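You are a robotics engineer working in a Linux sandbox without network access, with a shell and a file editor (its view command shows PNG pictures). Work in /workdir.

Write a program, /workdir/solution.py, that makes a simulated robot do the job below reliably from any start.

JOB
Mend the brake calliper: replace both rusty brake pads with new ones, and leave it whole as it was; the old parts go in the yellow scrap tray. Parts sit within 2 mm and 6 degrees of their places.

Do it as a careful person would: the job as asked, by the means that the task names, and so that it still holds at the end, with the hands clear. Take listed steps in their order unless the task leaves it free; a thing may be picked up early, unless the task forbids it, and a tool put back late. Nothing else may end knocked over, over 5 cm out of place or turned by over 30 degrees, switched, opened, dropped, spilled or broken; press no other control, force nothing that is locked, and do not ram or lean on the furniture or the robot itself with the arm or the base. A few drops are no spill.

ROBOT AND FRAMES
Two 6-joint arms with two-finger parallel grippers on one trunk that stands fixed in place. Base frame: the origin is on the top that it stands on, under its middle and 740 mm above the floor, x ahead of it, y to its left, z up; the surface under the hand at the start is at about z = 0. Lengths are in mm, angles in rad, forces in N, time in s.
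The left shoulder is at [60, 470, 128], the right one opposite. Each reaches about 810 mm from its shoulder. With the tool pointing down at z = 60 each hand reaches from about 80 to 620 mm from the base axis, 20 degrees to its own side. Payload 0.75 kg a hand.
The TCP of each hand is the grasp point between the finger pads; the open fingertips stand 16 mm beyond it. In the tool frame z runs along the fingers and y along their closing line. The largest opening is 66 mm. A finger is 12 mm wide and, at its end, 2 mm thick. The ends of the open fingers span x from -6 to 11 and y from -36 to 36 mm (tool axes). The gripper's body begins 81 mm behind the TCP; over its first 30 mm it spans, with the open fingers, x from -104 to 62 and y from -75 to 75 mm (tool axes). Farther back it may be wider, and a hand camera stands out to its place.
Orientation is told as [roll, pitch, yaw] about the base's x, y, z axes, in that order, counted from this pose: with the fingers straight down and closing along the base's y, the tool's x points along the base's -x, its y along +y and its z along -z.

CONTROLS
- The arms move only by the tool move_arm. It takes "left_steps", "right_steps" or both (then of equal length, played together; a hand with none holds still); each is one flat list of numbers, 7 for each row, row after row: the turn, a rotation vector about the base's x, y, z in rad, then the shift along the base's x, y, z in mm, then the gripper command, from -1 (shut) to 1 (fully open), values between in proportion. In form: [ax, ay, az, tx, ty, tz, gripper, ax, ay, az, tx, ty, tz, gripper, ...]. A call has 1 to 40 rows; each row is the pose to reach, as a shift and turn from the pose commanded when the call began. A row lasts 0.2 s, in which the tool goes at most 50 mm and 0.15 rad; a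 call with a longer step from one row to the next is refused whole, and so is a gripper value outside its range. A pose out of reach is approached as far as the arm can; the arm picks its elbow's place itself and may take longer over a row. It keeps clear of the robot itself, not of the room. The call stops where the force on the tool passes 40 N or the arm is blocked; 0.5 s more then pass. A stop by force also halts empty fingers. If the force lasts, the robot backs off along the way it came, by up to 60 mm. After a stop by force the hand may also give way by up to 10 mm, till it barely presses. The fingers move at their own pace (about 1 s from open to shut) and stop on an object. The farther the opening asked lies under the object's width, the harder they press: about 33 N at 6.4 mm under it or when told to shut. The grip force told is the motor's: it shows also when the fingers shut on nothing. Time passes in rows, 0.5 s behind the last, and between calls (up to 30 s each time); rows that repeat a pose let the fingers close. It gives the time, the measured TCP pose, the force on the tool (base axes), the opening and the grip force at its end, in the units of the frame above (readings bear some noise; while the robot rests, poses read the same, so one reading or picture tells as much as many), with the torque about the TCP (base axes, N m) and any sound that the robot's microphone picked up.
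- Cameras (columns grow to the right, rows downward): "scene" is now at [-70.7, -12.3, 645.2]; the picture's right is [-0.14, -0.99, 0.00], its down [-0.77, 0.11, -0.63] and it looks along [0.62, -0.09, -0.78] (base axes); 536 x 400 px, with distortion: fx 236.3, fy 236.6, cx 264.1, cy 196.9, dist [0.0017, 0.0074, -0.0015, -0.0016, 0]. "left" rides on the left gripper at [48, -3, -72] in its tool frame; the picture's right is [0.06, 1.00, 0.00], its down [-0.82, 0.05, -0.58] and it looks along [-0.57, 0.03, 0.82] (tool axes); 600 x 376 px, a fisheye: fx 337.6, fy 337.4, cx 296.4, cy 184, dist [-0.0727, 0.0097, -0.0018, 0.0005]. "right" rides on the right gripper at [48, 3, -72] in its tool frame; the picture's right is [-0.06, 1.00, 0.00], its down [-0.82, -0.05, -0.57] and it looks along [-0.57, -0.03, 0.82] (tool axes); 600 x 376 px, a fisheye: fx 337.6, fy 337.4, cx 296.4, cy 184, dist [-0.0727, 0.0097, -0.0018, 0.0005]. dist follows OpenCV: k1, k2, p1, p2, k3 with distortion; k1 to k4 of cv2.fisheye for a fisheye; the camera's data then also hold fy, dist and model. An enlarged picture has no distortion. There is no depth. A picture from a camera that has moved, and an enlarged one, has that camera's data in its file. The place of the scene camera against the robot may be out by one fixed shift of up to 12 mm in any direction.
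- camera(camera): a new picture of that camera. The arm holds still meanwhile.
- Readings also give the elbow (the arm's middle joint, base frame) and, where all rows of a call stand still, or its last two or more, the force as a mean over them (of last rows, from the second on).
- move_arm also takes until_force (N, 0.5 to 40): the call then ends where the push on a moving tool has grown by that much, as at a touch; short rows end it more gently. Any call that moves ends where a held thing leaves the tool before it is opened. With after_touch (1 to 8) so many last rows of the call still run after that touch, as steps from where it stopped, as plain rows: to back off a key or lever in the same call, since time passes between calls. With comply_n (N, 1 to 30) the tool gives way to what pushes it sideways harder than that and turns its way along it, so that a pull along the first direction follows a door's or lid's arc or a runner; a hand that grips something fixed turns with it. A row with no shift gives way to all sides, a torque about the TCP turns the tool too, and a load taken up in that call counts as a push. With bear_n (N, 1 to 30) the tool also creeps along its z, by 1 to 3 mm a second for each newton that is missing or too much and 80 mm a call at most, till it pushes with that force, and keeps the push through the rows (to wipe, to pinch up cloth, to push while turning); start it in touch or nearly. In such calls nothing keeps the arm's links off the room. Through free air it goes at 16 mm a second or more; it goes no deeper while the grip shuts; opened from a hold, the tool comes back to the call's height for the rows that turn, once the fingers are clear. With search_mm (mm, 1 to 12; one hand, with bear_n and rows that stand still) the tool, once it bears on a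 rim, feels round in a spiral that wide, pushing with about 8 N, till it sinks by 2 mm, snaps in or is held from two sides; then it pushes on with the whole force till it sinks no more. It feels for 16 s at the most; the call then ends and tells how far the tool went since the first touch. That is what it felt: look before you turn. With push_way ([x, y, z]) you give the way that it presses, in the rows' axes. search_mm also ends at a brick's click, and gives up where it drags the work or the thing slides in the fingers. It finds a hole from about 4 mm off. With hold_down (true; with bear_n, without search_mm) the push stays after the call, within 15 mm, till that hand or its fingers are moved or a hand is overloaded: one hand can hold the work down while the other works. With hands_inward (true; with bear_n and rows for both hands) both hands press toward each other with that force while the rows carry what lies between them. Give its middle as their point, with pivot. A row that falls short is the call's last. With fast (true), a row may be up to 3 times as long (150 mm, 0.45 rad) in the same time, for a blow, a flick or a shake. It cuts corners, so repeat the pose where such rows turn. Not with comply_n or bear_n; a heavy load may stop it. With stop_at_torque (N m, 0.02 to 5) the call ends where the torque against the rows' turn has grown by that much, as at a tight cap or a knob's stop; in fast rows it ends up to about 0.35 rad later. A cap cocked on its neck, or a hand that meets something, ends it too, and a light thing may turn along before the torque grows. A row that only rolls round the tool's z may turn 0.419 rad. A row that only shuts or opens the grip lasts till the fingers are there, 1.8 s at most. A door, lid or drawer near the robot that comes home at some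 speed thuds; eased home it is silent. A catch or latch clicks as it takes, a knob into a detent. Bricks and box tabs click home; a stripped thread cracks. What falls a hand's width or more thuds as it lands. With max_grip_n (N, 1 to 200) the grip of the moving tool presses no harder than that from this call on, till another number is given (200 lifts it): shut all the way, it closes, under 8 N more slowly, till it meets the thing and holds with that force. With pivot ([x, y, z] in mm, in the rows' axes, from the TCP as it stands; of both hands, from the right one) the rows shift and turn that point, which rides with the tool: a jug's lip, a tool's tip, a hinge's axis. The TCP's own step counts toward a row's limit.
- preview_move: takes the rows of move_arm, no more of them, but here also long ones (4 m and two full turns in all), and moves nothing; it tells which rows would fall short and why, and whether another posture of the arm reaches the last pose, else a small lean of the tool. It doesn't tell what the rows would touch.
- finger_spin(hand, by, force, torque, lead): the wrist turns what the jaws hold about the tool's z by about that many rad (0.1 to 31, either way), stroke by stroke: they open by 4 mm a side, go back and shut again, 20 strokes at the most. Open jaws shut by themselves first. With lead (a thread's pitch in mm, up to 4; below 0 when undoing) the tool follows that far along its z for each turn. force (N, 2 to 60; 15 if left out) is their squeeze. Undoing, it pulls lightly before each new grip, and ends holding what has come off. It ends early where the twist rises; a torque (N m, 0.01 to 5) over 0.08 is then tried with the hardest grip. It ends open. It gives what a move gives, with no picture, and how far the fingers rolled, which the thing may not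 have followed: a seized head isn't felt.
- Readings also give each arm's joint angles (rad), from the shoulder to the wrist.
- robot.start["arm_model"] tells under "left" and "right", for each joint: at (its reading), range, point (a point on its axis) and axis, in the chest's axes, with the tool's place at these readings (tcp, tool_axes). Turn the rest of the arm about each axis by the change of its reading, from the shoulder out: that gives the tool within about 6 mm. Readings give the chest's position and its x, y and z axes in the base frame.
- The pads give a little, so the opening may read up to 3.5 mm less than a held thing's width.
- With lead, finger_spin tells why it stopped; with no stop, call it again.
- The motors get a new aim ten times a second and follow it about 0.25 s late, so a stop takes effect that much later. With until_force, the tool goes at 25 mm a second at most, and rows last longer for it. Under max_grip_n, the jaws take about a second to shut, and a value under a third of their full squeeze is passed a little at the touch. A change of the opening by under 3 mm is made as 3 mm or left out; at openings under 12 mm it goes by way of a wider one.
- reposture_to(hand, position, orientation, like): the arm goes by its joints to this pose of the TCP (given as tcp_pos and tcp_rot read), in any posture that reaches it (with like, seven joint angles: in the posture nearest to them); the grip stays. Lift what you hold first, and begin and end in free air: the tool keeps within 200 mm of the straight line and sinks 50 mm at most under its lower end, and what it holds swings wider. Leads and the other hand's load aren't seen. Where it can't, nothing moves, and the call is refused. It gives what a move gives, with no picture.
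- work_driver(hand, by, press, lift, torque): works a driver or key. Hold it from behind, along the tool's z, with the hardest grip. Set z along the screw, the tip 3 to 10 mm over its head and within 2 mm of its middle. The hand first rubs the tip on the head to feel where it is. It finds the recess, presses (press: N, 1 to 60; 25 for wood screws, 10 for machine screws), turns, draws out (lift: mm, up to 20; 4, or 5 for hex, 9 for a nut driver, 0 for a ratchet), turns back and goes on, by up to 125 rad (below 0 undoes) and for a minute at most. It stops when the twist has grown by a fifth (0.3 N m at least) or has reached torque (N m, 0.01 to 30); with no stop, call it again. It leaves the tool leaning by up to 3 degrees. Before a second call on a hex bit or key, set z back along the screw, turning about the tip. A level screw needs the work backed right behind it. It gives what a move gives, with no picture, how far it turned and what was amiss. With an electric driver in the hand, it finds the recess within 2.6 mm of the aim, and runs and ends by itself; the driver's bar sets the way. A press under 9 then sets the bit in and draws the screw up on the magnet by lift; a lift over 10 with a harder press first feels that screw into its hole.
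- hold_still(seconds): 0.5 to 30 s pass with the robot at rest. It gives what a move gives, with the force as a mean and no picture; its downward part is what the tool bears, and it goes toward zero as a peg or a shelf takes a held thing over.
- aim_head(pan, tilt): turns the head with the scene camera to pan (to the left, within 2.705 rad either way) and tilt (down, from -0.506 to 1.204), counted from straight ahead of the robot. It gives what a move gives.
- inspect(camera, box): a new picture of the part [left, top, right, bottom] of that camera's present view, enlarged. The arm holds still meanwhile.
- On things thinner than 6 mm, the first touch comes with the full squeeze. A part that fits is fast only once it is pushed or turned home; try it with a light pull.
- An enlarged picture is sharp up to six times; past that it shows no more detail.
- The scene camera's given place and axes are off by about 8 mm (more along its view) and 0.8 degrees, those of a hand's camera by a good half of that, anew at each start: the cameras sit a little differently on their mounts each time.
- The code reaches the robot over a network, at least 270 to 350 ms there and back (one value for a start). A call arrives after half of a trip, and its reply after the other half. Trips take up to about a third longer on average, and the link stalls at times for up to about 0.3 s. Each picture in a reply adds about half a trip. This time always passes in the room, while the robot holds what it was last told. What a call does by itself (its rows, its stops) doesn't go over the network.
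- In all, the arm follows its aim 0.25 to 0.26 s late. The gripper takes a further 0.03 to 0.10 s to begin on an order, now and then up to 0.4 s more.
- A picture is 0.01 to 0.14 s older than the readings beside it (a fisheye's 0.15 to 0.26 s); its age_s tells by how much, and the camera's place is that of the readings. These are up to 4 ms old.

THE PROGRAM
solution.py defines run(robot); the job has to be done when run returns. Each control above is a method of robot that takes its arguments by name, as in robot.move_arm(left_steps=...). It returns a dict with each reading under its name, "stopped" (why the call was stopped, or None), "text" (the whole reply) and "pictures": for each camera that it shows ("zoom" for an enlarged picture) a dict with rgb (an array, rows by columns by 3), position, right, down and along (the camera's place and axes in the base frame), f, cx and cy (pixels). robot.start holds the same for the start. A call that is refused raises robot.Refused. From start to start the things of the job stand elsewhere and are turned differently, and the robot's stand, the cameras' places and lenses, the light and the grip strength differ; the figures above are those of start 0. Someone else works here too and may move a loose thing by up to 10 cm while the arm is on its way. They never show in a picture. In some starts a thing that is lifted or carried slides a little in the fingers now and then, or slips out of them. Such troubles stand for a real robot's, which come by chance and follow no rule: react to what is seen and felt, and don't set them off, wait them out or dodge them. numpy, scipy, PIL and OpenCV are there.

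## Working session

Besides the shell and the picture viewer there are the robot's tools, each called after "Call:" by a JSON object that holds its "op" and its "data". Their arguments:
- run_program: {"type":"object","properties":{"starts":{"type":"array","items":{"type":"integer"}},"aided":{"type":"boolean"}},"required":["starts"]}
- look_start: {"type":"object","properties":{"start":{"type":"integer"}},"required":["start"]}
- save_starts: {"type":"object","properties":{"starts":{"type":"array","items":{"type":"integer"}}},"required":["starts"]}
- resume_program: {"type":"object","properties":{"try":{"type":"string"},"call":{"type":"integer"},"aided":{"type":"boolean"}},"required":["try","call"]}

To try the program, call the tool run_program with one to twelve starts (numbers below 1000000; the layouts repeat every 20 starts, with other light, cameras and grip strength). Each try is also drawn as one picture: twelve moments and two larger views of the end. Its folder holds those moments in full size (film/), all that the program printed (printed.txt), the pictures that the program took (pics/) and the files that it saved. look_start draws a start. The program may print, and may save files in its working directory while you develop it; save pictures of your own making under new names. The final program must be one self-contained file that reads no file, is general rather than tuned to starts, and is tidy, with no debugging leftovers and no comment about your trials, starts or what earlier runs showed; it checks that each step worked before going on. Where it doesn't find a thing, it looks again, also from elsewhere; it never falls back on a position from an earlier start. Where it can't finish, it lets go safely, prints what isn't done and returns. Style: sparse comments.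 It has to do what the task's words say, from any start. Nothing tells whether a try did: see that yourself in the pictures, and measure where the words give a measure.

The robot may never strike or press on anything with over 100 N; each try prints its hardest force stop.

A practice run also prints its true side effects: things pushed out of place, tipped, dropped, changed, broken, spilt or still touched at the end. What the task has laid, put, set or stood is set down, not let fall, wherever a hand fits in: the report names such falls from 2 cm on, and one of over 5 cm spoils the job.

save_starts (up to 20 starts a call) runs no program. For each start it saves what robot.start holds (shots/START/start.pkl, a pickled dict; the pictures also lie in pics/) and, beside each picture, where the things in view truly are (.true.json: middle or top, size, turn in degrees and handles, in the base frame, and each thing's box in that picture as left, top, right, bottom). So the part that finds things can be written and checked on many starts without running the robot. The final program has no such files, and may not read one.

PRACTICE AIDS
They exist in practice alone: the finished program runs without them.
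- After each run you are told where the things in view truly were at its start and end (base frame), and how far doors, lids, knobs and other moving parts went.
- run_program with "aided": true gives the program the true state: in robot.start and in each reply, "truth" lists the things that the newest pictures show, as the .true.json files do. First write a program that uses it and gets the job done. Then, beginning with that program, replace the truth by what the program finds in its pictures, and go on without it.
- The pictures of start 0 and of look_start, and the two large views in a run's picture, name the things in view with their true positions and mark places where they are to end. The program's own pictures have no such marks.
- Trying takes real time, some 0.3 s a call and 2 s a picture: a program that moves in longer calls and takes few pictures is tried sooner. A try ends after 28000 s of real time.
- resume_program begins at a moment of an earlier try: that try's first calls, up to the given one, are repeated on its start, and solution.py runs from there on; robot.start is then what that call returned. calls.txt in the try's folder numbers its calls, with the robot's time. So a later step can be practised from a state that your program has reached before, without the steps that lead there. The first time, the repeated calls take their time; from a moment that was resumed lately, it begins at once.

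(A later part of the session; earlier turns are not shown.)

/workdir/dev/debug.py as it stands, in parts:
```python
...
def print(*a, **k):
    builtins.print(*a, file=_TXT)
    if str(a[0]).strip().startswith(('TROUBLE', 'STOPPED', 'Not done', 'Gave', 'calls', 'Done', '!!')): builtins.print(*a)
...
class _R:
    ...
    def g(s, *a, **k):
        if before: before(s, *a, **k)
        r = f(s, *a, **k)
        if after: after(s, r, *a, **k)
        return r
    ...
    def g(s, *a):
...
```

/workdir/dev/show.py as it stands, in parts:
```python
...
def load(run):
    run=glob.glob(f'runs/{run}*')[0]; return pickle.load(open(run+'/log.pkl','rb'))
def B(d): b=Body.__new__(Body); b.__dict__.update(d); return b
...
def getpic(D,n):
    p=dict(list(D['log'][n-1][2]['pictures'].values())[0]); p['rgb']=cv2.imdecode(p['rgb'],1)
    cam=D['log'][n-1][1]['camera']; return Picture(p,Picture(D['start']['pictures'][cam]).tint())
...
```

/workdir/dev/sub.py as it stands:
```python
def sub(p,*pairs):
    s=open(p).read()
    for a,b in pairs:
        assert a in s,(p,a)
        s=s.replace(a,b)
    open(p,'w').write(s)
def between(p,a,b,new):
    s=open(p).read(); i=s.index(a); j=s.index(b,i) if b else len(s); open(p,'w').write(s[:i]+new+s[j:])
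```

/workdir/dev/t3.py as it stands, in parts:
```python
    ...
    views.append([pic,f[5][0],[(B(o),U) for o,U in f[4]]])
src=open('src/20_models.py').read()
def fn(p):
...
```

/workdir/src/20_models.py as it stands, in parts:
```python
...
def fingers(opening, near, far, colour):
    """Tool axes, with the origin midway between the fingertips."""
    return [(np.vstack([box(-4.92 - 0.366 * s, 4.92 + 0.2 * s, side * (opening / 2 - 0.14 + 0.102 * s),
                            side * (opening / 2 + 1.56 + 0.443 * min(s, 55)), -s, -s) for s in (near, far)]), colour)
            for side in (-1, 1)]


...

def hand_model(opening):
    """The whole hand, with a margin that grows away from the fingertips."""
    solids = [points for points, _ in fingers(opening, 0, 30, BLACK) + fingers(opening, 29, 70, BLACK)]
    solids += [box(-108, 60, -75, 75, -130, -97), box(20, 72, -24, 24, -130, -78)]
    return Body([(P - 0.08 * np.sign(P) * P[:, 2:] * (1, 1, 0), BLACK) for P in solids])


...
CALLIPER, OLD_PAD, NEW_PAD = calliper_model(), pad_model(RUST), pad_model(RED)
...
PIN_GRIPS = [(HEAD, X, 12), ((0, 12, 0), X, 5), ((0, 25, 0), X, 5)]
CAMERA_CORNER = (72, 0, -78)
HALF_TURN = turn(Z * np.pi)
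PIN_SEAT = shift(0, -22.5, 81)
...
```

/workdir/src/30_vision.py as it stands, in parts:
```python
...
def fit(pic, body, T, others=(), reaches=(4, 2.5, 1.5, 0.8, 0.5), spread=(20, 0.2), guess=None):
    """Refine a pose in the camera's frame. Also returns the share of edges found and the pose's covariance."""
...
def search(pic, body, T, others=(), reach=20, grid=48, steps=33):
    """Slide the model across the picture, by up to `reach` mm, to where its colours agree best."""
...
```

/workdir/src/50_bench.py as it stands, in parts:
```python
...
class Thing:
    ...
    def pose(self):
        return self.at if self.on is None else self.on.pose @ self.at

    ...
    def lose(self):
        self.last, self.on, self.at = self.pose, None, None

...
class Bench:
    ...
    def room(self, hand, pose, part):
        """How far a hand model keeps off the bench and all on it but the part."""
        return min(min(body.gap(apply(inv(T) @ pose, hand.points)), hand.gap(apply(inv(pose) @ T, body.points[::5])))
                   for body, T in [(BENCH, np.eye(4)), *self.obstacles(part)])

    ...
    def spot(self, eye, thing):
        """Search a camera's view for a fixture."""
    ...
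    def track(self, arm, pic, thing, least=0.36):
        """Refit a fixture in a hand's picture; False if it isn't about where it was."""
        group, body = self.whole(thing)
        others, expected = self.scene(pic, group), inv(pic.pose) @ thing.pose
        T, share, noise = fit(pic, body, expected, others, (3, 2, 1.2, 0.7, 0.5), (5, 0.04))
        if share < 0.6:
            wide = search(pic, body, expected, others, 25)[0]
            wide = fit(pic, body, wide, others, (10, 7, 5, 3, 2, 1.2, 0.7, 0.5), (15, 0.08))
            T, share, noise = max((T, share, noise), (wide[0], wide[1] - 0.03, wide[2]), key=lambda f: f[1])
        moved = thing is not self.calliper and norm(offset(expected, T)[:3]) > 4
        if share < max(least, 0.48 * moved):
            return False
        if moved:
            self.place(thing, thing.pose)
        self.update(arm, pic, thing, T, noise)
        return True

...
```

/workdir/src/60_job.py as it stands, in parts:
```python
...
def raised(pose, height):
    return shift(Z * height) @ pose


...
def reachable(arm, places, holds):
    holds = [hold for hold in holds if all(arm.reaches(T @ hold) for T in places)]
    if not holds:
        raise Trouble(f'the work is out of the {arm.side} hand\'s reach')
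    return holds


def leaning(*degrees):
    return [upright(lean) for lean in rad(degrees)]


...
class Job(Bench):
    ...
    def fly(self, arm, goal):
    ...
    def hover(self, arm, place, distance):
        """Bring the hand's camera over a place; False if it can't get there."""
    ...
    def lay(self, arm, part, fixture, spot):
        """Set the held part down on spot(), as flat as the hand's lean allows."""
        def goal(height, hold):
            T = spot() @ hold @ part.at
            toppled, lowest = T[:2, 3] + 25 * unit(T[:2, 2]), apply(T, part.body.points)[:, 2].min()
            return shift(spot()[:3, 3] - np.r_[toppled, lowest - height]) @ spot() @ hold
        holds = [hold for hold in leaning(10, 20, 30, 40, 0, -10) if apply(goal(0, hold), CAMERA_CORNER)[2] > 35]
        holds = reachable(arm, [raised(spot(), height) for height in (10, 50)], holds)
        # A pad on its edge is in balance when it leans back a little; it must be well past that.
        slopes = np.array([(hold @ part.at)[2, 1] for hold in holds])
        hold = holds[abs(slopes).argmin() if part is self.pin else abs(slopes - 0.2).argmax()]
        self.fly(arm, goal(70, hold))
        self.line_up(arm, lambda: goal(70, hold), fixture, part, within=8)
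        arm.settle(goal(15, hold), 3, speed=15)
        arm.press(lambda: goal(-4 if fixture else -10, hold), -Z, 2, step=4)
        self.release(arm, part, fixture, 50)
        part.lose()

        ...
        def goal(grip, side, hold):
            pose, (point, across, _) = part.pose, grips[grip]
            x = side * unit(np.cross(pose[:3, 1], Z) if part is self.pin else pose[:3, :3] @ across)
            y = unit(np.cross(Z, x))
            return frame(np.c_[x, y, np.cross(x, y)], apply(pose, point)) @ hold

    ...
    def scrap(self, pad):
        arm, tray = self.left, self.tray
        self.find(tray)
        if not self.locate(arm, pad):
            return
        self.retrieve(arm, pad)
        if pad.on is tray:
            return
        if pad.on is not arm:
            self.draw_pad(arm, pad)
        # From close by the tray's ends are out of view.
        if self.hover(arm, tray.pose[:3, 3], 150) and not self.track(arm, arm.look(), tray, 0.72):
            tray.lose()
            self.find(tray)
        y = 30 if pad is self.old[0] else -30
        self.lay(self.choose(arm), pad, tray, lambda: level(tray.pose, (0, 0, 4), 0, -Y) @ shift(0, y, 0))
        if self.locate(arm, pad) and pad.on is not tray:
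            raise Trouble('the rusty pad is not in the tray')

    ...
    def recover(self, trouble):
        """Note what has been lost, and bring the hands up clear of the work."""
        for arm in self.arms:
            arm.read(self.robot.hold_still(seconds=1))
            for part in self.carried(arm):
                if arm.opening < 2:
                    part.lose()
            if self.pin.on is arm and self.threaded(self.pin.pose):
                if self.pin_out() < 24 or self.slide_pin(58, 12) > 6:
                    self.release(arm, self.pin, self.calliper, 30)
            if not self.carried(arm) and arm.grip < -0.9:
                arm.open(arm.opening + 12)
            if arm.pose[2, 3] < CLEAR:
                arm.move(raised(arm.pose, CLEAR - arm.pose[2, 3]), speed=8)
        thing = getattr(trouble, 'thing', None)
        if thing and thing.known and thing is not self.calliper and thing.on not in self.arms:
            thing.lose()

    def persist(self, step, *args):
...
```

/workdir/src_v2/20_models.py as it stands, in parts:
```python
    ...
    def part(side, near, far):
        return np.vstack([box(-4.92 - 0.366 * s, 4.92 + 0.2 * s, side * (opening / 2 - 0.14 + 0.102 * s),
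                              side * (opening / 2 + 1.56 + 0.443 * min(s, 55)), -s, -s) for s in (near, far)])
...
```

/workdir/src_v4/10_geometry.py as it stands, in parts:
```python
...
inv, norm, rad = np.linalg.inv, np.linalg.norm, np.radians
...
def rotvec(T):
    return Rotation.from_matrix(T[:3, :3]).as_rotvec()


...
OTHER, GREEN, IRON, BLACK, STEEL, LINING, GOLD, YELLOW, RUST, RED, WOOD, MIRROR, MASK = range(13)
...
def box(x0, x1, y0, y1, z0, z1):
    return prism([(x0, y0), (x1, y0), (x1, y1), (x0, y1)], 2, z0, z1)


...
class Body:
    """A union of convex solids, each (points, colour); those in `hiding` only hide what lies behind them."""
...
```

Call:
{"op": "run_program", "data": {"starts": [63,69,70,72,67,83,91,96]}}

```text
start 63: the program ran to its end; ended at 457 s after 310 calls; force stops 0; side effects: none; picture: runs/027_start63/film.png
truly, at the start (base frame, mm): new brake pad middle [197.0, -232.0, 31.0], turned 66.0 degrees; new brake pad middle [178.0, -275.0, 31.0], turned -114.0 degrees; pad pin middle [145.0, -77.0, 81.0], turned -90.0 degrees; rusty brake pad middle [145.0, -64.0, 66.0], turned 90.0 degrees; rusty brake pad middle [145.0, -76.0, 66.0], turned -90.0 degrees; yellow scrap tray top [125.0, 150.0, 4.0], turned -90.0 degrees; leaflet middle [371.0, -180.0, 133.0], turned -90.0 degrees; pad stand middle [188.0, -253.0, 10.0], turned -114.0 degrees; slide guide middle [224.0, -600.0, 9.0], turned 0.0 degrees; spring bolt middle [175.0, 635.0, 15.0], turned -90.0 degrees; pin rest middle [75.0, -256.0, 7.0], turned -90.0 degrees; roller weight middle [154.0, -616.0, 16.0], turned -180.0 degrees; slide guide middle [224.0, -650.0, 9.0], turned 0.0 degrees; spring bolt middle [135.0, 635.0, 15.0], turned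 -90.0 degrees; roller weight middle [97.0, -616.0, 16.0], turned 0.0 degrees; roller weight middle [154.0, -660.0, 16.0], turned -180.0 degrees
truly, at the end (base frame, mm): new brake pad middle [145.0, -64.0, 65.0], turned 90.0 degrees; new brake pad middle [144.0, -76.0, 66.0], turned -90.0 degrees; pad pin middle [145.0, -77.0, 81.0], turned 0.0 degrees; rusty brake pad middle [125.0, 171.0, 8.0], turned -90.0 degrees; rusty brake pad middle [125.0, 124.0, 10.0], turned -90.0 degrees; yellow scrap tray top [125.0, 150.0, 4.0], turned -90.0 degrees; pad stand middle [187.0, -255.0, 10.0], turned -114.0 degrees; slide guide middle [224.0, -600.0, 9.0], turned 0.0 degrees; spring bolt middle [175.0, 635.0, 15.0], turned -90.0 degrees; roller weight middle [154.0, -616.0, 16.0], turned -180.0 degrees; spring bolt middle [135.0, 635.0, 15.0], turned -90.0 degrees; leaflet middle [371.0, -180.0, 133.0], turned -90.0 degrees; slide guide middle [224.0, -650.0, 9.0], turned 0.0 degrees; roller weight middle [97.0, -616.0, 16.0], turned 0.0 degrees; bolt block middle [115.0, 635.0, 8.0], turned -90.0 degrees; pin rest middle [75.0, -253.0, 7.0], turned -90.0 degrees
Done.
calls 310 pictures 99

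start 69: the program ran to its end; ended at 450 s after 326 calls; force stops 0; side effects: none; picture: runs/027_start69/film.png
truly, at the start (base frame, mm): new brake pad middle [290.0, -73.0, 31.0], turned 91.0 degrees; new brake pad middle [292.0, -121.0, 31.0], turned -89.0 degrees; pad pin middle [245.0, 73.0, 81.0], turned -90.0 degrees; rusty brake pad middle [245.0, 86.0, 66.0], turned 90.0 degrees; rusty brake pad middle [245.0, 74.0, 66.0], turned -90.0 degrees; yellow scrap tray top [225.0, 300.0, 4.0], turned -90.0 degrees; leaflet middle [467.0, -115.0, 133.0], turned -84.0 degrees; pad stand middle [291.0, -97.0, 10.0], turned -89.0 degrees; scrap tray middle [225.0, 300.0, 14.0], turned -90.0 degrees; pin rest middle [175.0, -106.0, 7.0], turned -90.0 degrees
truly, at the end (base frame, mm): new brake pad middle [244.0, 86.0, 65.0], turned 90.0 degrees; new brake pad middle [244.0, 74.0, 66.0], turned -90.0 degrees; pad pin middle [245.0, 73.0, 81.0], turned -48.0 degrees; rusty brake pad middle [223.0, 318.0, 8.0], turned -90.0 degrees; rusty brake pad middle [225.0, 273.0, 10.0], turned -90.0 degrees; yellow scrap tray top [225.0, 300.0, 4.0], turned -90.0 degrees; roller weight middle [254.0, -466.0, 16.0], turned -180.0 degrees; roller weight middle [197.0, -466.0, 16.0], turned 0.0 degrees; roller weight middle [254.0, -510.0, 16.0], turned -180.0 degrees; roller weight middle [197.0, -510.0, 16.0], turned 0.0 degrees; slide guide middle [324.0, -450.0, 9.0], turned 0.0 degrees; roller board middle [225.0, -510.0, 4.0], turned -90.0 degrees; scrap tray middle [225.0, 300.0, 14.0], turned -90.0 degrees; roller weight middle [254.0, -554.0, 16.0], turned -180.0 degrees; roller weight middle [197.0, -554.0, 16.0], turned 0.0 degrees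; slide guide middle [324.0, -500.0, 9.0], turned 0.0 degrees
Done.
calls 326 pictures 102

start 70: the program ran to its end; ended at 460 s after 319 calls; force stops 0; side effects: none; picture: runs/027_start70/film.png
truly, at the start (base frame, mm): new brake pad middle [200.0, -274.0, 31.0], turned 83.0 degrees; new brake pad middle [194.0, -321.0, 31.0], turned -97.0 degrees; pad pin middle [195.0, -77.0, 81.0], turned -90.0 degrees; rusty brake pad middle [195.0, -64.0, 66.0], turned 90.0 degrees; rusty brake pad middle [195.0, -76.0, 66.0], turned -90.0 degrees; yellow scrap tray top [175.0, 150.0, 4.0], turned -90.0 degrees; pad stand middle [197.0, -298.0, 10.0], turned -97.0 degrees; leaflet middle [428.0, -147.0, 133.0], turned -87.0 degrees; spring bolt middle [225.0, 635.0, 15.0], turned -90.0 degrees; slide guide middle [274.0, -600.0, 9.0], turned 0.0 degrees; spring bolt middle [185.0, 635.0, 15.0], turned -90.0 degrees; pin rest middle [125.0, -256.0, 7.0], turned -90.0 degrees; roller weight middle [204.0, -616.0, 16.0], turned -180.0 degrees; slide guide middle [274.0, -650.0, 9.0], turned 0.0 degrees; bolt block middle [165.0, 635.0, 8.0], turned -90.0 degrees; spring bolt middle [145.0, 635.0, 15.0], turned -90.0 degrees
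truly, at the end (base frame, mm): new brake pad middle [195.0, -64.0, 66.0], turned 90.0 degrees; new brake pad middle [195.0, -76.0, 66.0], turned -90.0 degrees; pad pin middle [195.0, -77.0, 81.0], turned -153.0 degrees; rusty brake pad middle [175.0, 173.0, 8.0], turned -90.0 degrees; rusty brake pad middle [175.0, 127.0, 9.0], turned -91.0 degrees; yellow scrap tray top [175.0, 150.0, 4.0], turned -90.0 degrees; pad stand middle [197.0, -298.0, 10.0], turned -97.0 degrees; slide guide middle [274.0, -600.0, 9.0], turned 0.0 degrees; roller weight middle [204.0, -616.0, 16.0], turned -180.0 degrees; roller weight middle [147.0, -616.0, 16.0], turned 0.0 degrees; pin rest middle [125.0, -256.0, 7.0], turned -90.0 degrees; bolt block middle [165.0, 635.0, 8.0], turned -90.0 degrees; roller weight middle [204.0, -660.0, 16.0], turned -180.0 degrees; slide guide middle [274.0, -650.0, 9.0], turned 0.0 degrees; roller weight middle [147.0, -660.0, 16.0], turned 0.0 degrees; roller board middle [175.0, -660.0, 4.0], turned -90.0 degrees
Done.
calls 319 pictures 99

start 72: the program ran to its end; ended at 480 s after 332 calls; force stops 0; side effects: none; picture: runs/027_start72/film.png
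truly, at the start (base frame, mm): new brake pad middle [370.0, -291.0, 31.0], turned 81.0 degrees; new brake pad middle [362.0, -337.0, 31.0], turned -99.0 degrees; pad pin middle [345.0, -77.0, 81.0], turned -90.0 degrees; rusty brake pad middle [345.0, -64.0, 66.0], turned 90.0 degrees; rusty brake pad middle [345.0, -76.0, 66.0], turned -90.0 degrees; yellow scrap tray top [325.0, 150.0, 4.0], turned -90.0 degrees; scrap tray middle [325.0, 150.0, 14.0], turned -90.0 degrees; pad stand middle [366.0, -314.0, 10.0], turned -99.0 degrees; pin rest middle [275.0, -256.0, 7.0], turned -90.0 degrees; leaflet middle [590.0, -92.0, 133.0], turned -84.0 degrees; roller weight middle [354.0, -616.0, 16.0], turned -180.0 degrees; slide guide middle [424.0, -600.0, 9.0], turned 0.0 degrees; roller weight middle [297.0, -616.0, 16.0], turned 0.0 degrees
truly, at the end (base frame, mm): new brake pad middle [345.0, -64.0, 66.0], turned 90.0 degrees; new brake pad middle [345.0, -76.0, 66.0], turned -90.0 degrees; pad pin middle [345.0, -77.0, 81.0], turned -33.0 degrees; rusty brake pad middle [324.0, 172.0, 8.0], turned -97.0 degrees; rusty brake pad middle [324.0, 106.0, 29.0], turned -89.0 degrees; yellow scrap tray top [325.0, 150.0, 4.0], turned -90.0 degrees; pad stand middle [366.0, -314.0, 10.0], turned -99.0 degrees; pin rest middle [277.0, -255.0, 7.0], turned -89.0 degrees; roller weight middle [297.0, -616.0, 16.0], turned 0.0 degrees; bolt block middle [315.0, 635.0, 8.0], turned -90.0 degrees; roller weight middle [354.0, -616.0, 16.0], turned -180.0 degrees; spring bolt middle [375.0, 635.0, 15.0], turned -90.0 degrees; roller weight middle [297.0, -660.0, 16.0], turned 0.0 degrees; slide guide middle [424.0, -600.0, 9.0], turned 0.0 degrees; roller board middle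 [325.0, -660.0, 4.0], turned -90.0 degrees; roller weight middle [354.0, -660.0, 16.0], turned -180.0 degrees
Done.
calls 332 pictures 101

start 67: the program ran to its end; ended at 453 s after 311 calls; force stops 0; side effects: none; picture: runs/027_start67/film.png
truly, at the start (base frame, mm): new brake pad middle [330.0, -221.0, 31.0], turned 93.0 degrees; new brake pad middle [333.0, -268.0, 31.0], turned -87.0 degrees; pad pin middle [295.0, -27.0, 81.0], turned -90.0 degrees; rusty brake pad middle [295.0, -14.0, 66.0], turned 90.0 degrees; rusty brake pad middle [295.0, -26.0, 66.0], turned -90.0 degrees; yellow scrap tray top [275.0, 200.0, 4.0], turned -90.0 degrees; scrap tray middle [275.0, 200.0, 14.0], turned -90.0 degrees; pad stand middle [332.0, -244.0, 10.0], turned -87.0 degrees; pin rest middle [225.0, -206.0, 7.0], turned -90.0 degrees; leaflet middle [533.0, -109.0, 133.0], turned -96.0 degrees; roller weight middle [304.0, -566.0, 16.0], turned -180.0 degrees
truly, at the end (base frame, mm): new brake pad middle [295.0, -14.0, 66.0], turned 90.0 degrees; new brake pad middle [295.0, -26.0, 66.0], turned -90.0 degrees; pad pin middle [295.0, -27.0, 81.0], turned -50.0 degrees; rusty brake pad middle [272.0, 221.0, 8.0], turned -144.0 degrees; rusty brake pad middle [269.0, 170.0, 8.0], turned -161.0 degrees; yellow scrap tray top [275.0, 200.0, 4.0], turned -90.0 degrees; roller weight middle [246.0, -566.0, 16.0], turned 0.0 degrees; roller weight middle [304.0, -566.0, 16.0], turned -180.0 degrees; roller weight middle [246.0, -610.0, 16.0], turned 0.0 degrees; slide guide middle [373.0, -550.0, 9.0], turned 0.0 degrees; roller weight middle [304.0, -610.0, 16.0], turned -180.0 degrees; roller board middle [275.0, -610.0, 4.0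], turned -90.0 degrees; pad stand middle [332.0, -245.0, 10.0], turned -87.0 degrees; scrap tray middle [275.0, 200.0, 14.0], turned -90.0 degrees; pin rest middle [226.0, -206.0, 7.0], turned -90.0 degrees; slide guide middle [373.0, -600.0, 9.0], turned 0.0 degrees
Done.
calls 311 pictures 100

start 83: the program ran to its end; ended at 435 s after 308 calls; force stops 0; side effects: none; picture: runs/027_start83/film.png
truly, at the start (base frame, mm): new brake pad middle [197.0, -232.0, 31.0], turned 66.0 degrees; new brake pad middle [178.0, -275.0, 31.0], turned -114.0 degrees; pad pin middle [145.0, -77.0, 81.0], turned -90.0 degrees; rusty brake pad middle [145.0, -64.0, 66.0], turned 90.0 degrees; rusty brake pad middle [145.0, -76.0, 66.0], turned -90.0 degrees; yellow scrap tray top [125.0, 150.0, 4.0], turned -90.0 degrees; leaflet middle [371.0, -180.0, 133.0], turned -90.0 degrees; pad stand middle [188.0, -253.0, 10.0], turned -114.0 degrees; spring bolt middle [175.0, 635.0, 15.0], turned -90.0 degrees; spring bolt middle [135.0, 635.0, 15.0], turned -90.0 degrees; bolt block middle [115.0, 635.0, 8.0], turned -90.0 degrees; spring bolt middle [95.0, 635.0, 15.0], turned -90.0 degrees; pin rest middle [75.0, -256.0, 7.0], turned -90.0 degrees; steel plate middle [210.0, 745.0, 13.0], turned -90.0 degrees; spring bolt middle [55.0, 635.0, 15.0], turned -90.0 degrees; plate rest middle [210.0, 745.0, 6.0], turned -90.0 degrees
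truly, at the end (base frame, mm): new brake pad middle [144.0, -64.0, 66.0], turned 90.0 degrees; new brake pad middle [145.0, -76.0, 66.0], turned -90.0 degrees; pad pin middle [145.0, -77.0, 81.0], turned -39.0 degrees; rusty brake pad middle [122.0, 172.0, 8.0], turned -90.0 degrees; rusty brake pad middle [124.0, 123.0, 10.0], turned -90.0 degrees; yellow scrap tray top [125.0, 150.0, 4.0], turned -90.0 degrees; pad stand middle [187.0, -255.0, 10.0], turned -114.0 degrees; slide guide middle [223.0, -600.0, 9.0], turned 0.0 degrees; roller weight middle [154.0, -616.0, 16.0], turned -180.0 degrees; spring bolt middle [175.0, 635.0, 15.0], turned -90.0 degrees; spring bolt middle [135.0, 635.0, 15.0], turned -90.0 degrees; slide guide middle [223.0, -650.0, 9.0], turned 0.0 degrees; roller weight middle [96.0, -616.0, 16.0], turned 0.0 degrees; leaflet middle [371.0, -180.0, 133.0], turned -90.0 degrees; pin rest middle [74.0, -256.0, 7.0], turned -90.0 degrees; bolt block middle [115.0, 635.0, 8.0], turned -90.0 degrees
Done.
calls 308 pictures 102

start 91: the program ran to its end; ended at 82 s after 52 calls; force stops 0; side effects: none; picture: runs/027_start91/film.png
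truly, at the start (base frame, mm): new brake pad middle [367.0, -190.0, 31.0], turned 98.0 degrees; new brake pad middle [374.0, -238.0, 31.0], turned -82.0 degrees; pad pin middle [345.0, 23.0, 81.0], turned -90.0 degrees; rusty brake pad middle [345.0, 36.0, 66.0], turned 90.0 degrees; rusty brake pad middle [345.0, 24.0, 66.0], turned -90.0 degrees; yellow scrap tray top [325.0, 250.0, 4.0], turned -90.0 degrees; pin rest middle [275.0, -156.0, 7.0], turned -90.0 degrees; pad stand middle [371.0, -214.0, 10.0], turned -82.0 degrees; scrap tray middle [325.0, 250.0, 14.0], turned -90.0 degrees; leaflet middle [568.0, -98.0, 133.0], turned -89.0 degrees; roller weight middle [296.0, -516.0, 16.0], turned 0.0 degrees; roller weight middle [354.0, -516.0, 16.0], turned -180.0 degrees; slide guide middle [423.0, -500.0, 9.0], turned 0.0 degrees
truly, at the end (base frame, mm): new brake pad middle [367.0, -190.0, 31.0], turned 98.0 degrees; new brake pad middle [374.0, -238.0, 31.0], turned -82.0 degrees; pad pin middle [345.0, 23.0, 81.0], turned -90.0 degrees; rusty brake pad middle [345.0, 36.0, 66.0], turned 90.0 degrees; rusty brake pad middle [345.0, 24.0, 66.0], turned -90.0 degrees; yellow scrap tray top [325.0, 250.0, 4.0], turned -90.0 degrees; roller weight middle [296.0, -516.0, 16.0], turned 0.0 degrees; roller weight middle [296.0, -560.0, 16.0], turned 0.0 degrees; roller weight middle [354.0, -516.0, 16.0], turned -180.0 degrees; roller board middle [325.0, -560.0, 4.0], turned -90.0 degrees; roller weight middle [354.0, -560.0, 16.0], turned -180.0 degrees; scrap tray middle [325.0, 250.0, 14.0], turned -90.0 degrees; roller weight middle [296.0, -604.0, 16.0], turned 0.0 degrees; slide guide middle [423.0, -500.0, 9.0], turned 0.0 degrees; roller weight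 middle [354.0, -604.0, 16.0], turned -180.0 degrees; slide guide middle [423.0, -550.0, 9.0], turned 0.0 degrees
   TROUBLE 15 the calliper is not where it was 0.08 0.25
   TROUBLE 20 the calliper is not where it was 0.07 0.23
   TROUBLE 25 the calliper is not where it was 0.07 0.18
   TROUBLE 30 the calliper is not where it was 0.05 0.24
   TROUBLE 35 the calliper is not where it was 0.07 0.20
   TROUBLE 40 the calliper is not where it was 0.05 0.21
   TROUBLE 45 the calliper is not where it was 0.06 0.22
   TROUBLE 50 the calliper is not where it was 0.07 0.21
   TROUBLE 50 the calliper is not where it was 0.07 0.21
Gave up: the calliper is not where it was
Not done: rusty pads into the scrap tray, new pads into the calliper, pin back home
calls 52 pictures 18

start 96: the program ran to its end; ended at 495 s after 334 calls; force stops 0; side effects: none; picture: runs/027_start96/film.png
truly, at the start (base frame, mm): new brake pad middle [169.0, -279.0, 31.0], turned 122.0 degrees; new brake pad middle [194.0, -319.0, 31.0], turned -58.0 degrees; pad pin middle [145.0, -77.0, 81.0], turned -90.0 degrees; rusty brake pad middle [145.0, -64.0, 66.0], turned 90.0 degrees; rusty brake pad middle [145.0, -76.0, 66.0], turned -90.0 degrees; yellow scrap tray top [125.0, 150.0, 4.0], turned -90.0 degrees; pad stand middle [181.0, -299.0, 10.0], turned -58.0 degrees; leaflet middle [366.0, -75.0, 133.0], turned -95.0 degrees; spring bolt middle [175.0, 635.0, 15.0], turned -90.0 degrees; spring bolt middle [135.0, 635.0, 15.0], turned -90.0 degrees; pin rest middle [75.0, -256.0, 7.0], turned -90.0 degrees; bolt block middle [115.0, 635.0, 8.0], turned -90.0 degrees; spring bolt middle [95.0, 635.0, 15.0], turned -90.0 degrees; spring bolt middle [55.0, 635.0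, 15.0], turned -90.0 degrees; steel plate middle [210.0, 745.0, 13.0], turned -90.0 degrees; plate rest middle [210.0, 745.0, 6.0], turned -90.0 degrees
truly, at the end (base frame, mm): new brake pad middle [145.0, -64.0, 66.0], turned 90.0 degrees; new brake pad middle [146.0, -76.0, 66.0], turned -90.0 degrees; pad pin middle [145.0, -77.0, 81.0], turned -13.0 degrees; rusty brake pad middle [125.0, 175.0, 8.0], turned -91.0 degrees; rusty brake pad middle [126.0, 127.0, 10.0], turned -90.0 degrees; yellow scrap tray top [125.0, 150.0, 4.0], turned -90.0 degrees; pad stand middle [181.0, -299.0, 10.0], turned -58.0 degrees; slide guide middle [224.0, -600.0, 9.0], turned 0.0 degrees; roller weight middle [154.0, -616.0, 16.0], turned -180.0 degrees; spring bolt middle [175.0, 635.0, 15.0], turned -90.0 degrees; spring bolt middle [135.0, 635.0, 15.0], turned -90.0 degrees; roller weight middle [97.0, -616.0, 16.0], turned 0.0 degrees; slide guide middle [224.0, -650.0, 9.0], turned 0.0 degrees; pin rest middle [74.0, -255.0, 7.0], turned -91.0 degrees; bolt block middle [115.0, 635.0, 8.0], turned -90.0 degrees; roller weight middle [154.0, -660.0, 16.0], turned -180.0 degrees
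   STOPPED 138 move_arm stopped in row 7 (left hand): the held thing left the tool; the commanded pose is now the measured one
   TROUBLE 138 stopped in row 7 (left hand): the held thing left the tool; the commanded pose is now the measured one 
Done.
calls 334 pictures 104
```

```bash
cd /workdir && head -24 runs/027_start91/log.txt | cut -c1-200; echo; awk '/^== lay/{n++} n==2' runs/027_start72/log.txt | head -14 | cut -c1-200; echo; awk '/^== scrap/{n++} n>=2' runs/027_start96/log.txt | grep -v push | sed -n 8,24p | cut -c1-200; python3 dev/show.py 027_start91 3 0.9 9,10,11,15,15r,20
```

```text
 0 calibrate False 0.97 0.97 0.97 [1.3 0.8 6.1] [-0.2  0.2 -0. ]
 0 calibrate False 0.97 0.97 0.97 0.92 0.92 0.47 [2.4 3.5 8.3] [-0.2 -0.   0.2]
 2 calibrate True 0.87 0.87 0.87 [1.1 1.6 5.9] [-0.2  0.3 -0.2]
 4 calibrate True 0.82 0.81 0.81 [1.9 4.2 8.4] [-0.1 -0.1  0.3]
 6 spot scrap tray True [295.7 246.6   0. ] [  0.    0.  179.9] [0.99, 0.15, 0.99, 0.15]
 8 spot calliper True [316.4  32.6  -0. ] [0. 0. 0.] [0.69, 0.13, 0.55, 0.1]
 10 spot pad stand True [ 343.1 -208.    -0. ] [  -0.    -0.  -172.5] [0.84, 0.07, 0.85, 0.06]
 12 spot pin rest True [ 249.5 -151.1   -0. ] [ 0.   0.  -0.7] [0.78, 0.21, 0.7, 0.23]
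== remove_pin 12
 15 r calliper False 0.08 0.25 tip [ -1.2 -35.8 121.1] F [-4.9 -9.  -3.1] w 25.1
   TROUBLE 15 the calliper is not where it was 0.08 0.25
== recover 15
== remove_pin 18
 20 r calliper False 0.07 0.23 tip [ -0.6 -33.  124.6] F [4.6 8.2 1.2] w 25.1
   TROUBLE 20 the calliper is not where it was 0.07 0.23
== recover 20
== remove_pin 23
 25 r calliper False 0.07 0.18 tip [  1.1 -32.2 127.1] F [6.3 9.9 2.2] w 25.1
   TROUBLE 25 the calliper is not where it was 0.07 0.18
== recover 25
== remove_pin 28
 30 r calliper False 0.05 0.24 tip [  1.2 -31.8 125.5] F [ 6.6 10.4  1.7] w 25.1
   TROUBLE 30 the calliper is not where it was 0.05 0.24
== recover 30

== lay 152
 154 l scrap tray True 0.99 tip [ -1.3 -40.2 110.3] F [ 0.7 -1.   2.2] w 19.5
   154 rusty pad 0.43 0.50 0.19 0.50 0.18 0.15 0.22 0.30 0.19 0.24 0.08 0.14 at [ -1.1 -54.6  72.8] [-17.3   0.5   0.5] in hand [ -0.3 -12.7 -38.2] [   0.4  -34.3 -176.6]
     156 push [-0. -0. -0.] went [ 1.7  0.6 -7.3] err [-0.5  2.7 -3.3] F [-1.9  2.2  0.4] w 19.5
     157 push [-0. -0. -0.] went [ 1.  -1.  -4.6] err [ 0.2  2.8 -0.6] F [-2.8  2.8  4.8] w 19.5
     158 push [-0. -0. -0.] went [ 0.2 -2.4 -0. ] err [0.7 1.1 4. ] F [-3.3  5.6  9. ] w 19.5
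     159 push [0. 0. 0.] went [ 0.1  0.  -0. ] err [ 0.1  0.  -0. ] F [-2.2  2.4  3.7] w 19.5
 163 l scrap tray True 0.96 tip [  2.1  -0.1 157.4] F [-4.6  7.2 -2. ] w 66.0
 163 make_out left rusty pad [326.9 101.4   0. ] True [322.1  84.2  -1.3] [-23.8   3.8  -0.8] scrap tray [0.87, 0.9]
== fit_pad 163
 166 r pad stand True 0.10 0.81 tip [  2.1 -28.8  90.9] F [0.8 0.5 3.2] w 32.9
   166 new pad 0.79 at [  0.  -29.2   6. ] [-2.6 -0.1  0. ]
 171 r pad stand True 0.96 tip [  0.7 -24.9  62.9] F [ 0.   0.6 -4.8] w 32.9
   171 new pad 0.95 at [  0.1 -29.3   6.1] [-2.7 -0.1  0. ]

 136 l calliper True 0.53 0.52 tip [-0.3 -7.2 76.6] F [ 0.4 -6.  -0.3] w 19.4
   136 rusty pad 0.75 at [  0.5 -10.9  40. ] [-1.3 -0.   0. ] in hand [ -0.8  -2.7 -36.7] [  -0.2  -13.5 -179.4]
   STOPPED 138 move_arm stopped in row 7 (left hand): the held thing left the tool; the commanded pose is now the measured one
   TROUBLE 138 stopped in row 7 (left hand): the held thing left the tool; the commanded pose is now the measured one 
== recover 138
== scrap 142
 144 l calliper True 0.57 0.57 tip [  3.5  36.1 148.2] F [  1.5 -14.6   1.9] w 65.9
 144 make_out left rusty pad [150.2 -78.8   0. ] True [147.  -82.1  41.7] [-2.6 -0.1  0.9] calliper [0.81, 0.81]
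 146 l calliper True 0.62 tip [  0.4  -6.1 128.4] F [ 2.4 -9.2  2.6] w 32.8
   146 rusty pad 0.64 at [ -0.7 -11.1  40.6] [-2.7 -0.1  0.1]
 151 l calliper True 0.60 0.60 tip [-1.9 -8.3 98.7] F [-1.3  5.3 -0.5] w 32.8
   151 rusty pad 0.82 at [ -0.6 -11.2  40.3] [-2.6 -0.1  0.1]
 158 l calliper True 0.54 0.54 tip [-0.2 -8.4 77.4] F [-0.2 -2.9  1. ] w 32.8
   158 rusty pad 0.77 at [ -0.6 -11.2  40.3] [-2.5 -0.   0.1]
 160 l calliper True 0.57 0.57 tip [-0.2 -8.7 77.4] F [ 2.1 -8.2  2.1] w 19.4
   160 rusty pad 0.79 at [  0.2 -11.2  40.1] [-2.2 -0.1  0.1] in hand [ -0.5  -4.2 -37.2] [  0.5  12.8 179.4]
 168 l calliper True 0.64 tip [  1.2  -9.6 133.5] F [ 0.7  3.3 -1.5] w 19.4
```

View /tmp/m.png

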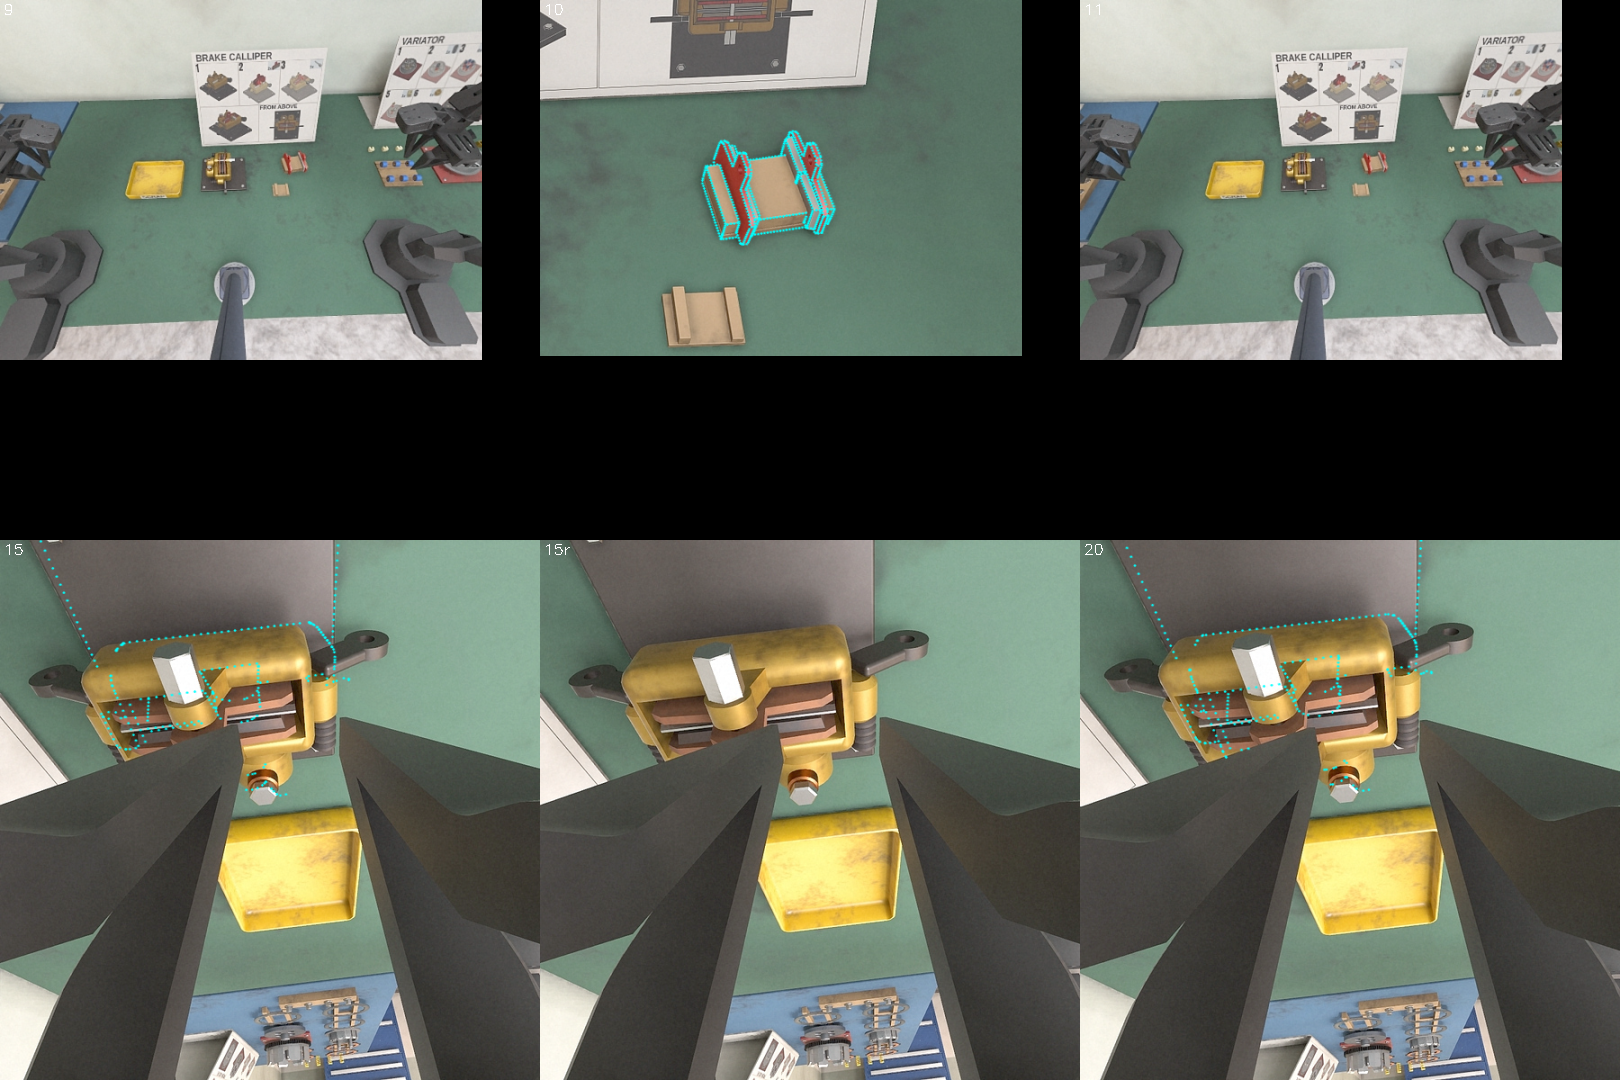

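```bash
cd /workdir && cat > /tmp/e.py <<'EOF'
import sys; sys.path.insert(0,'dev')
from sub import *
sub('src/50_bench.py',
 ("""        if share < 0.6:
            wide = search(pic, body, expected, others, 25)[0]
            wide = fit(pic, body, wide, others, (10, 7, 5, 3, 2, 1.2, 0.7, 0.5), (15, 0.08))
            T, share, noise = max((T, share, noise), (wide[0], wide[1] - 0.03, wide[2]), key=lambda f: f[1])
""","""        for reach, enough in ((25, 0.6), (55, 0.45)):
            if share < enough:
                wide = search(pic, body, expected, others, reach)[0]
                wide = fit(pic, body, wide, others, (10, 7, 5, 3, 2, 1.2, 0.7, 0.5), (15, 0.08))
                T, share, noise = max((T, share, noise), (wide[0], wide[1] - 0.03, wide[2]), key=lambda f: f[1])
"""))
between('src/20_models.py',"def hand_model","\n\nBENCH",'''def hand_model(opening=None):
    """The hand's body and, given an opening, its fingers; with a margin that grows away from the fingertips."""
    solids = [box(-108, 60, -75, 75, -130, -97), box(20, 72, -24, 24, -130, -78)]
    if opening:
        solids += [points for points, _ in fingers(opening, 0, 30, BLACK) + fingers(opening, 29, 70, BLACK)]
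    return Body([(P - 0.08 * np.sign(P) * P[:, 2:] * (1, 1, 0), BLACK) for P in solids])
''')
sub('src/20_models.py',("CAMERA_CORNER = (72, 0, -78)\n",""))
between('src/60_job.py',"        holds = [hold for hold in leaning(10, 20, 30, 40, 0, -10) if","        self.fly(arm, goal(70, hold))","""
        def merit(hold):
            # A pad that is let go too upright stays standing on its edge.
            slope = (hold @ part.at)[2, 1]
            flat = -abs(slope) if part is self.pin else abs(slope + 0.09)
            return flat + 0.1 * min(self.room(hand_model(), goal(0, hold), part), 8)

        holds = reachable(arm, [raised(spot(), height) for height in (10, 50)], leaning(*range(-20, 41, 10)))
        hold = max(holds, key=merit)
""")
sub('src/60_job.py',
 ("y = 30 if pad is self.old[0] else -30","y = 36 if pad is self.old[0] else -36"),
 ("""        if thing and thing.known and thing is not self.calliper and thing.on not in self.arms:
            thing.lose()
""","""        if thing is self.calliper:
            if self.hover(self.right, thing.pose[:3, 3], 220):
                self.spot(self.right, thing)
        elif thing and thing.known and thing.on not in self.arms:
            thing.lose()
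"""))
EOF
python3 /tmp/e.py; sed -n '/def lay(/,/part.lose/p' src/60_job.py
cat > /tmp/t.py <<'EOF'
import sys; sys.path.insert(0,'dev')
from show import *
D=load('027_start91')
for n in (15,20,25,30):
    f=[g for g in D['fits'] if g[0]==n and g[1]=='track'][0]
    pic=getpic(D,n); others=[(B(o),U) for o,U in f[4]]
    for reach in (25,55):
        w,sc=search(pic,CALLIPER,f[3],others,reach)
        T,share,_=fit(pic,CALLIPER,w,others,(10,7,5,3,2,1.2,0.7,0.5),(15,0.08))
        print(n,reach,round(sc,2),round(share,2),(inv(f[3])@T)[:3,3],np.degrees(rotvec(inv(f[3])@T)))
EOF
python3 /tmp/t.py
```

```text
    def lay(self, arm, part, fixture, spot):
        """Set the held part down on spot(), as flat as the hand's lean allows."""
        def goal(height, hold):
            T = spot() @ hold @ part.at
            toppled, lowest = T[:2, 3] + 25 * unit(T[:2, 2]), apply(T, part.body.points)[:, 2].min()
            return shift(spot()[:3, 3] - np.r_[toppled, lowest - height]) @ spot() @ hold

        def merit(hold):
            # A pad that is let go too upright stays standing on its edge.
            slope = (hold @ part.at)[2, 1]
            flat = -abs(slope) if part is self.pin else abs(slope + 0.09)
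            return flat + 0.1 * min(self.room(hand_model(), goal(0, hold), part), 8)

        holds = reachable(arm, [raised(spot(), height) for height in (10, 50)], leaning(*range(-20, 41, 10)))
        hold = max(holds, key=merit)
        self.fly(arm, goal(70, hold))
        self.line_up(arm, lambda: goal(70, hold), fixture, part, within=8)
        arm.settle(goal(15, hold), 3, speed=15)
        arm.press(lambda: goal(-4 if fixture else -10, hold), -Z, 2, step=4)
        self.release(arm, part, fixture, 50)
        part.lose()
15 25 0.15 0.22 [ 39.84  -8.19 -11.55] [ -4.27 -12.9   -2.54]
15 55 0.25 0.59 [40.99 -9.18 -5.54] [-3.46 -3.53  0.68]
20 25 0.15 0.2 [37.23 -8.84 -9.35] [ -3.88 -11.64  -2.03]
20 55 0.24 0.62 [40.73 -9.33 -5.66] [-3.42 -3.52  0.68]
25 25 0.13 0.19 [33.59 -9.38 -5.28] [-2.97 -8.16 -0.84]
25 55 0.22 0.62 [41.35 -9.28 -5.63] [-3.38 -3.55  0.62]
30 25 0.13 0.23 [ 39.55  -8.38 -11.41] [ -4.07 -13.04  -2.38]
30 55 0.22 0.61 [40.92 -9.37 -5.3 ] [-3.36 -3.53  0.67]
```

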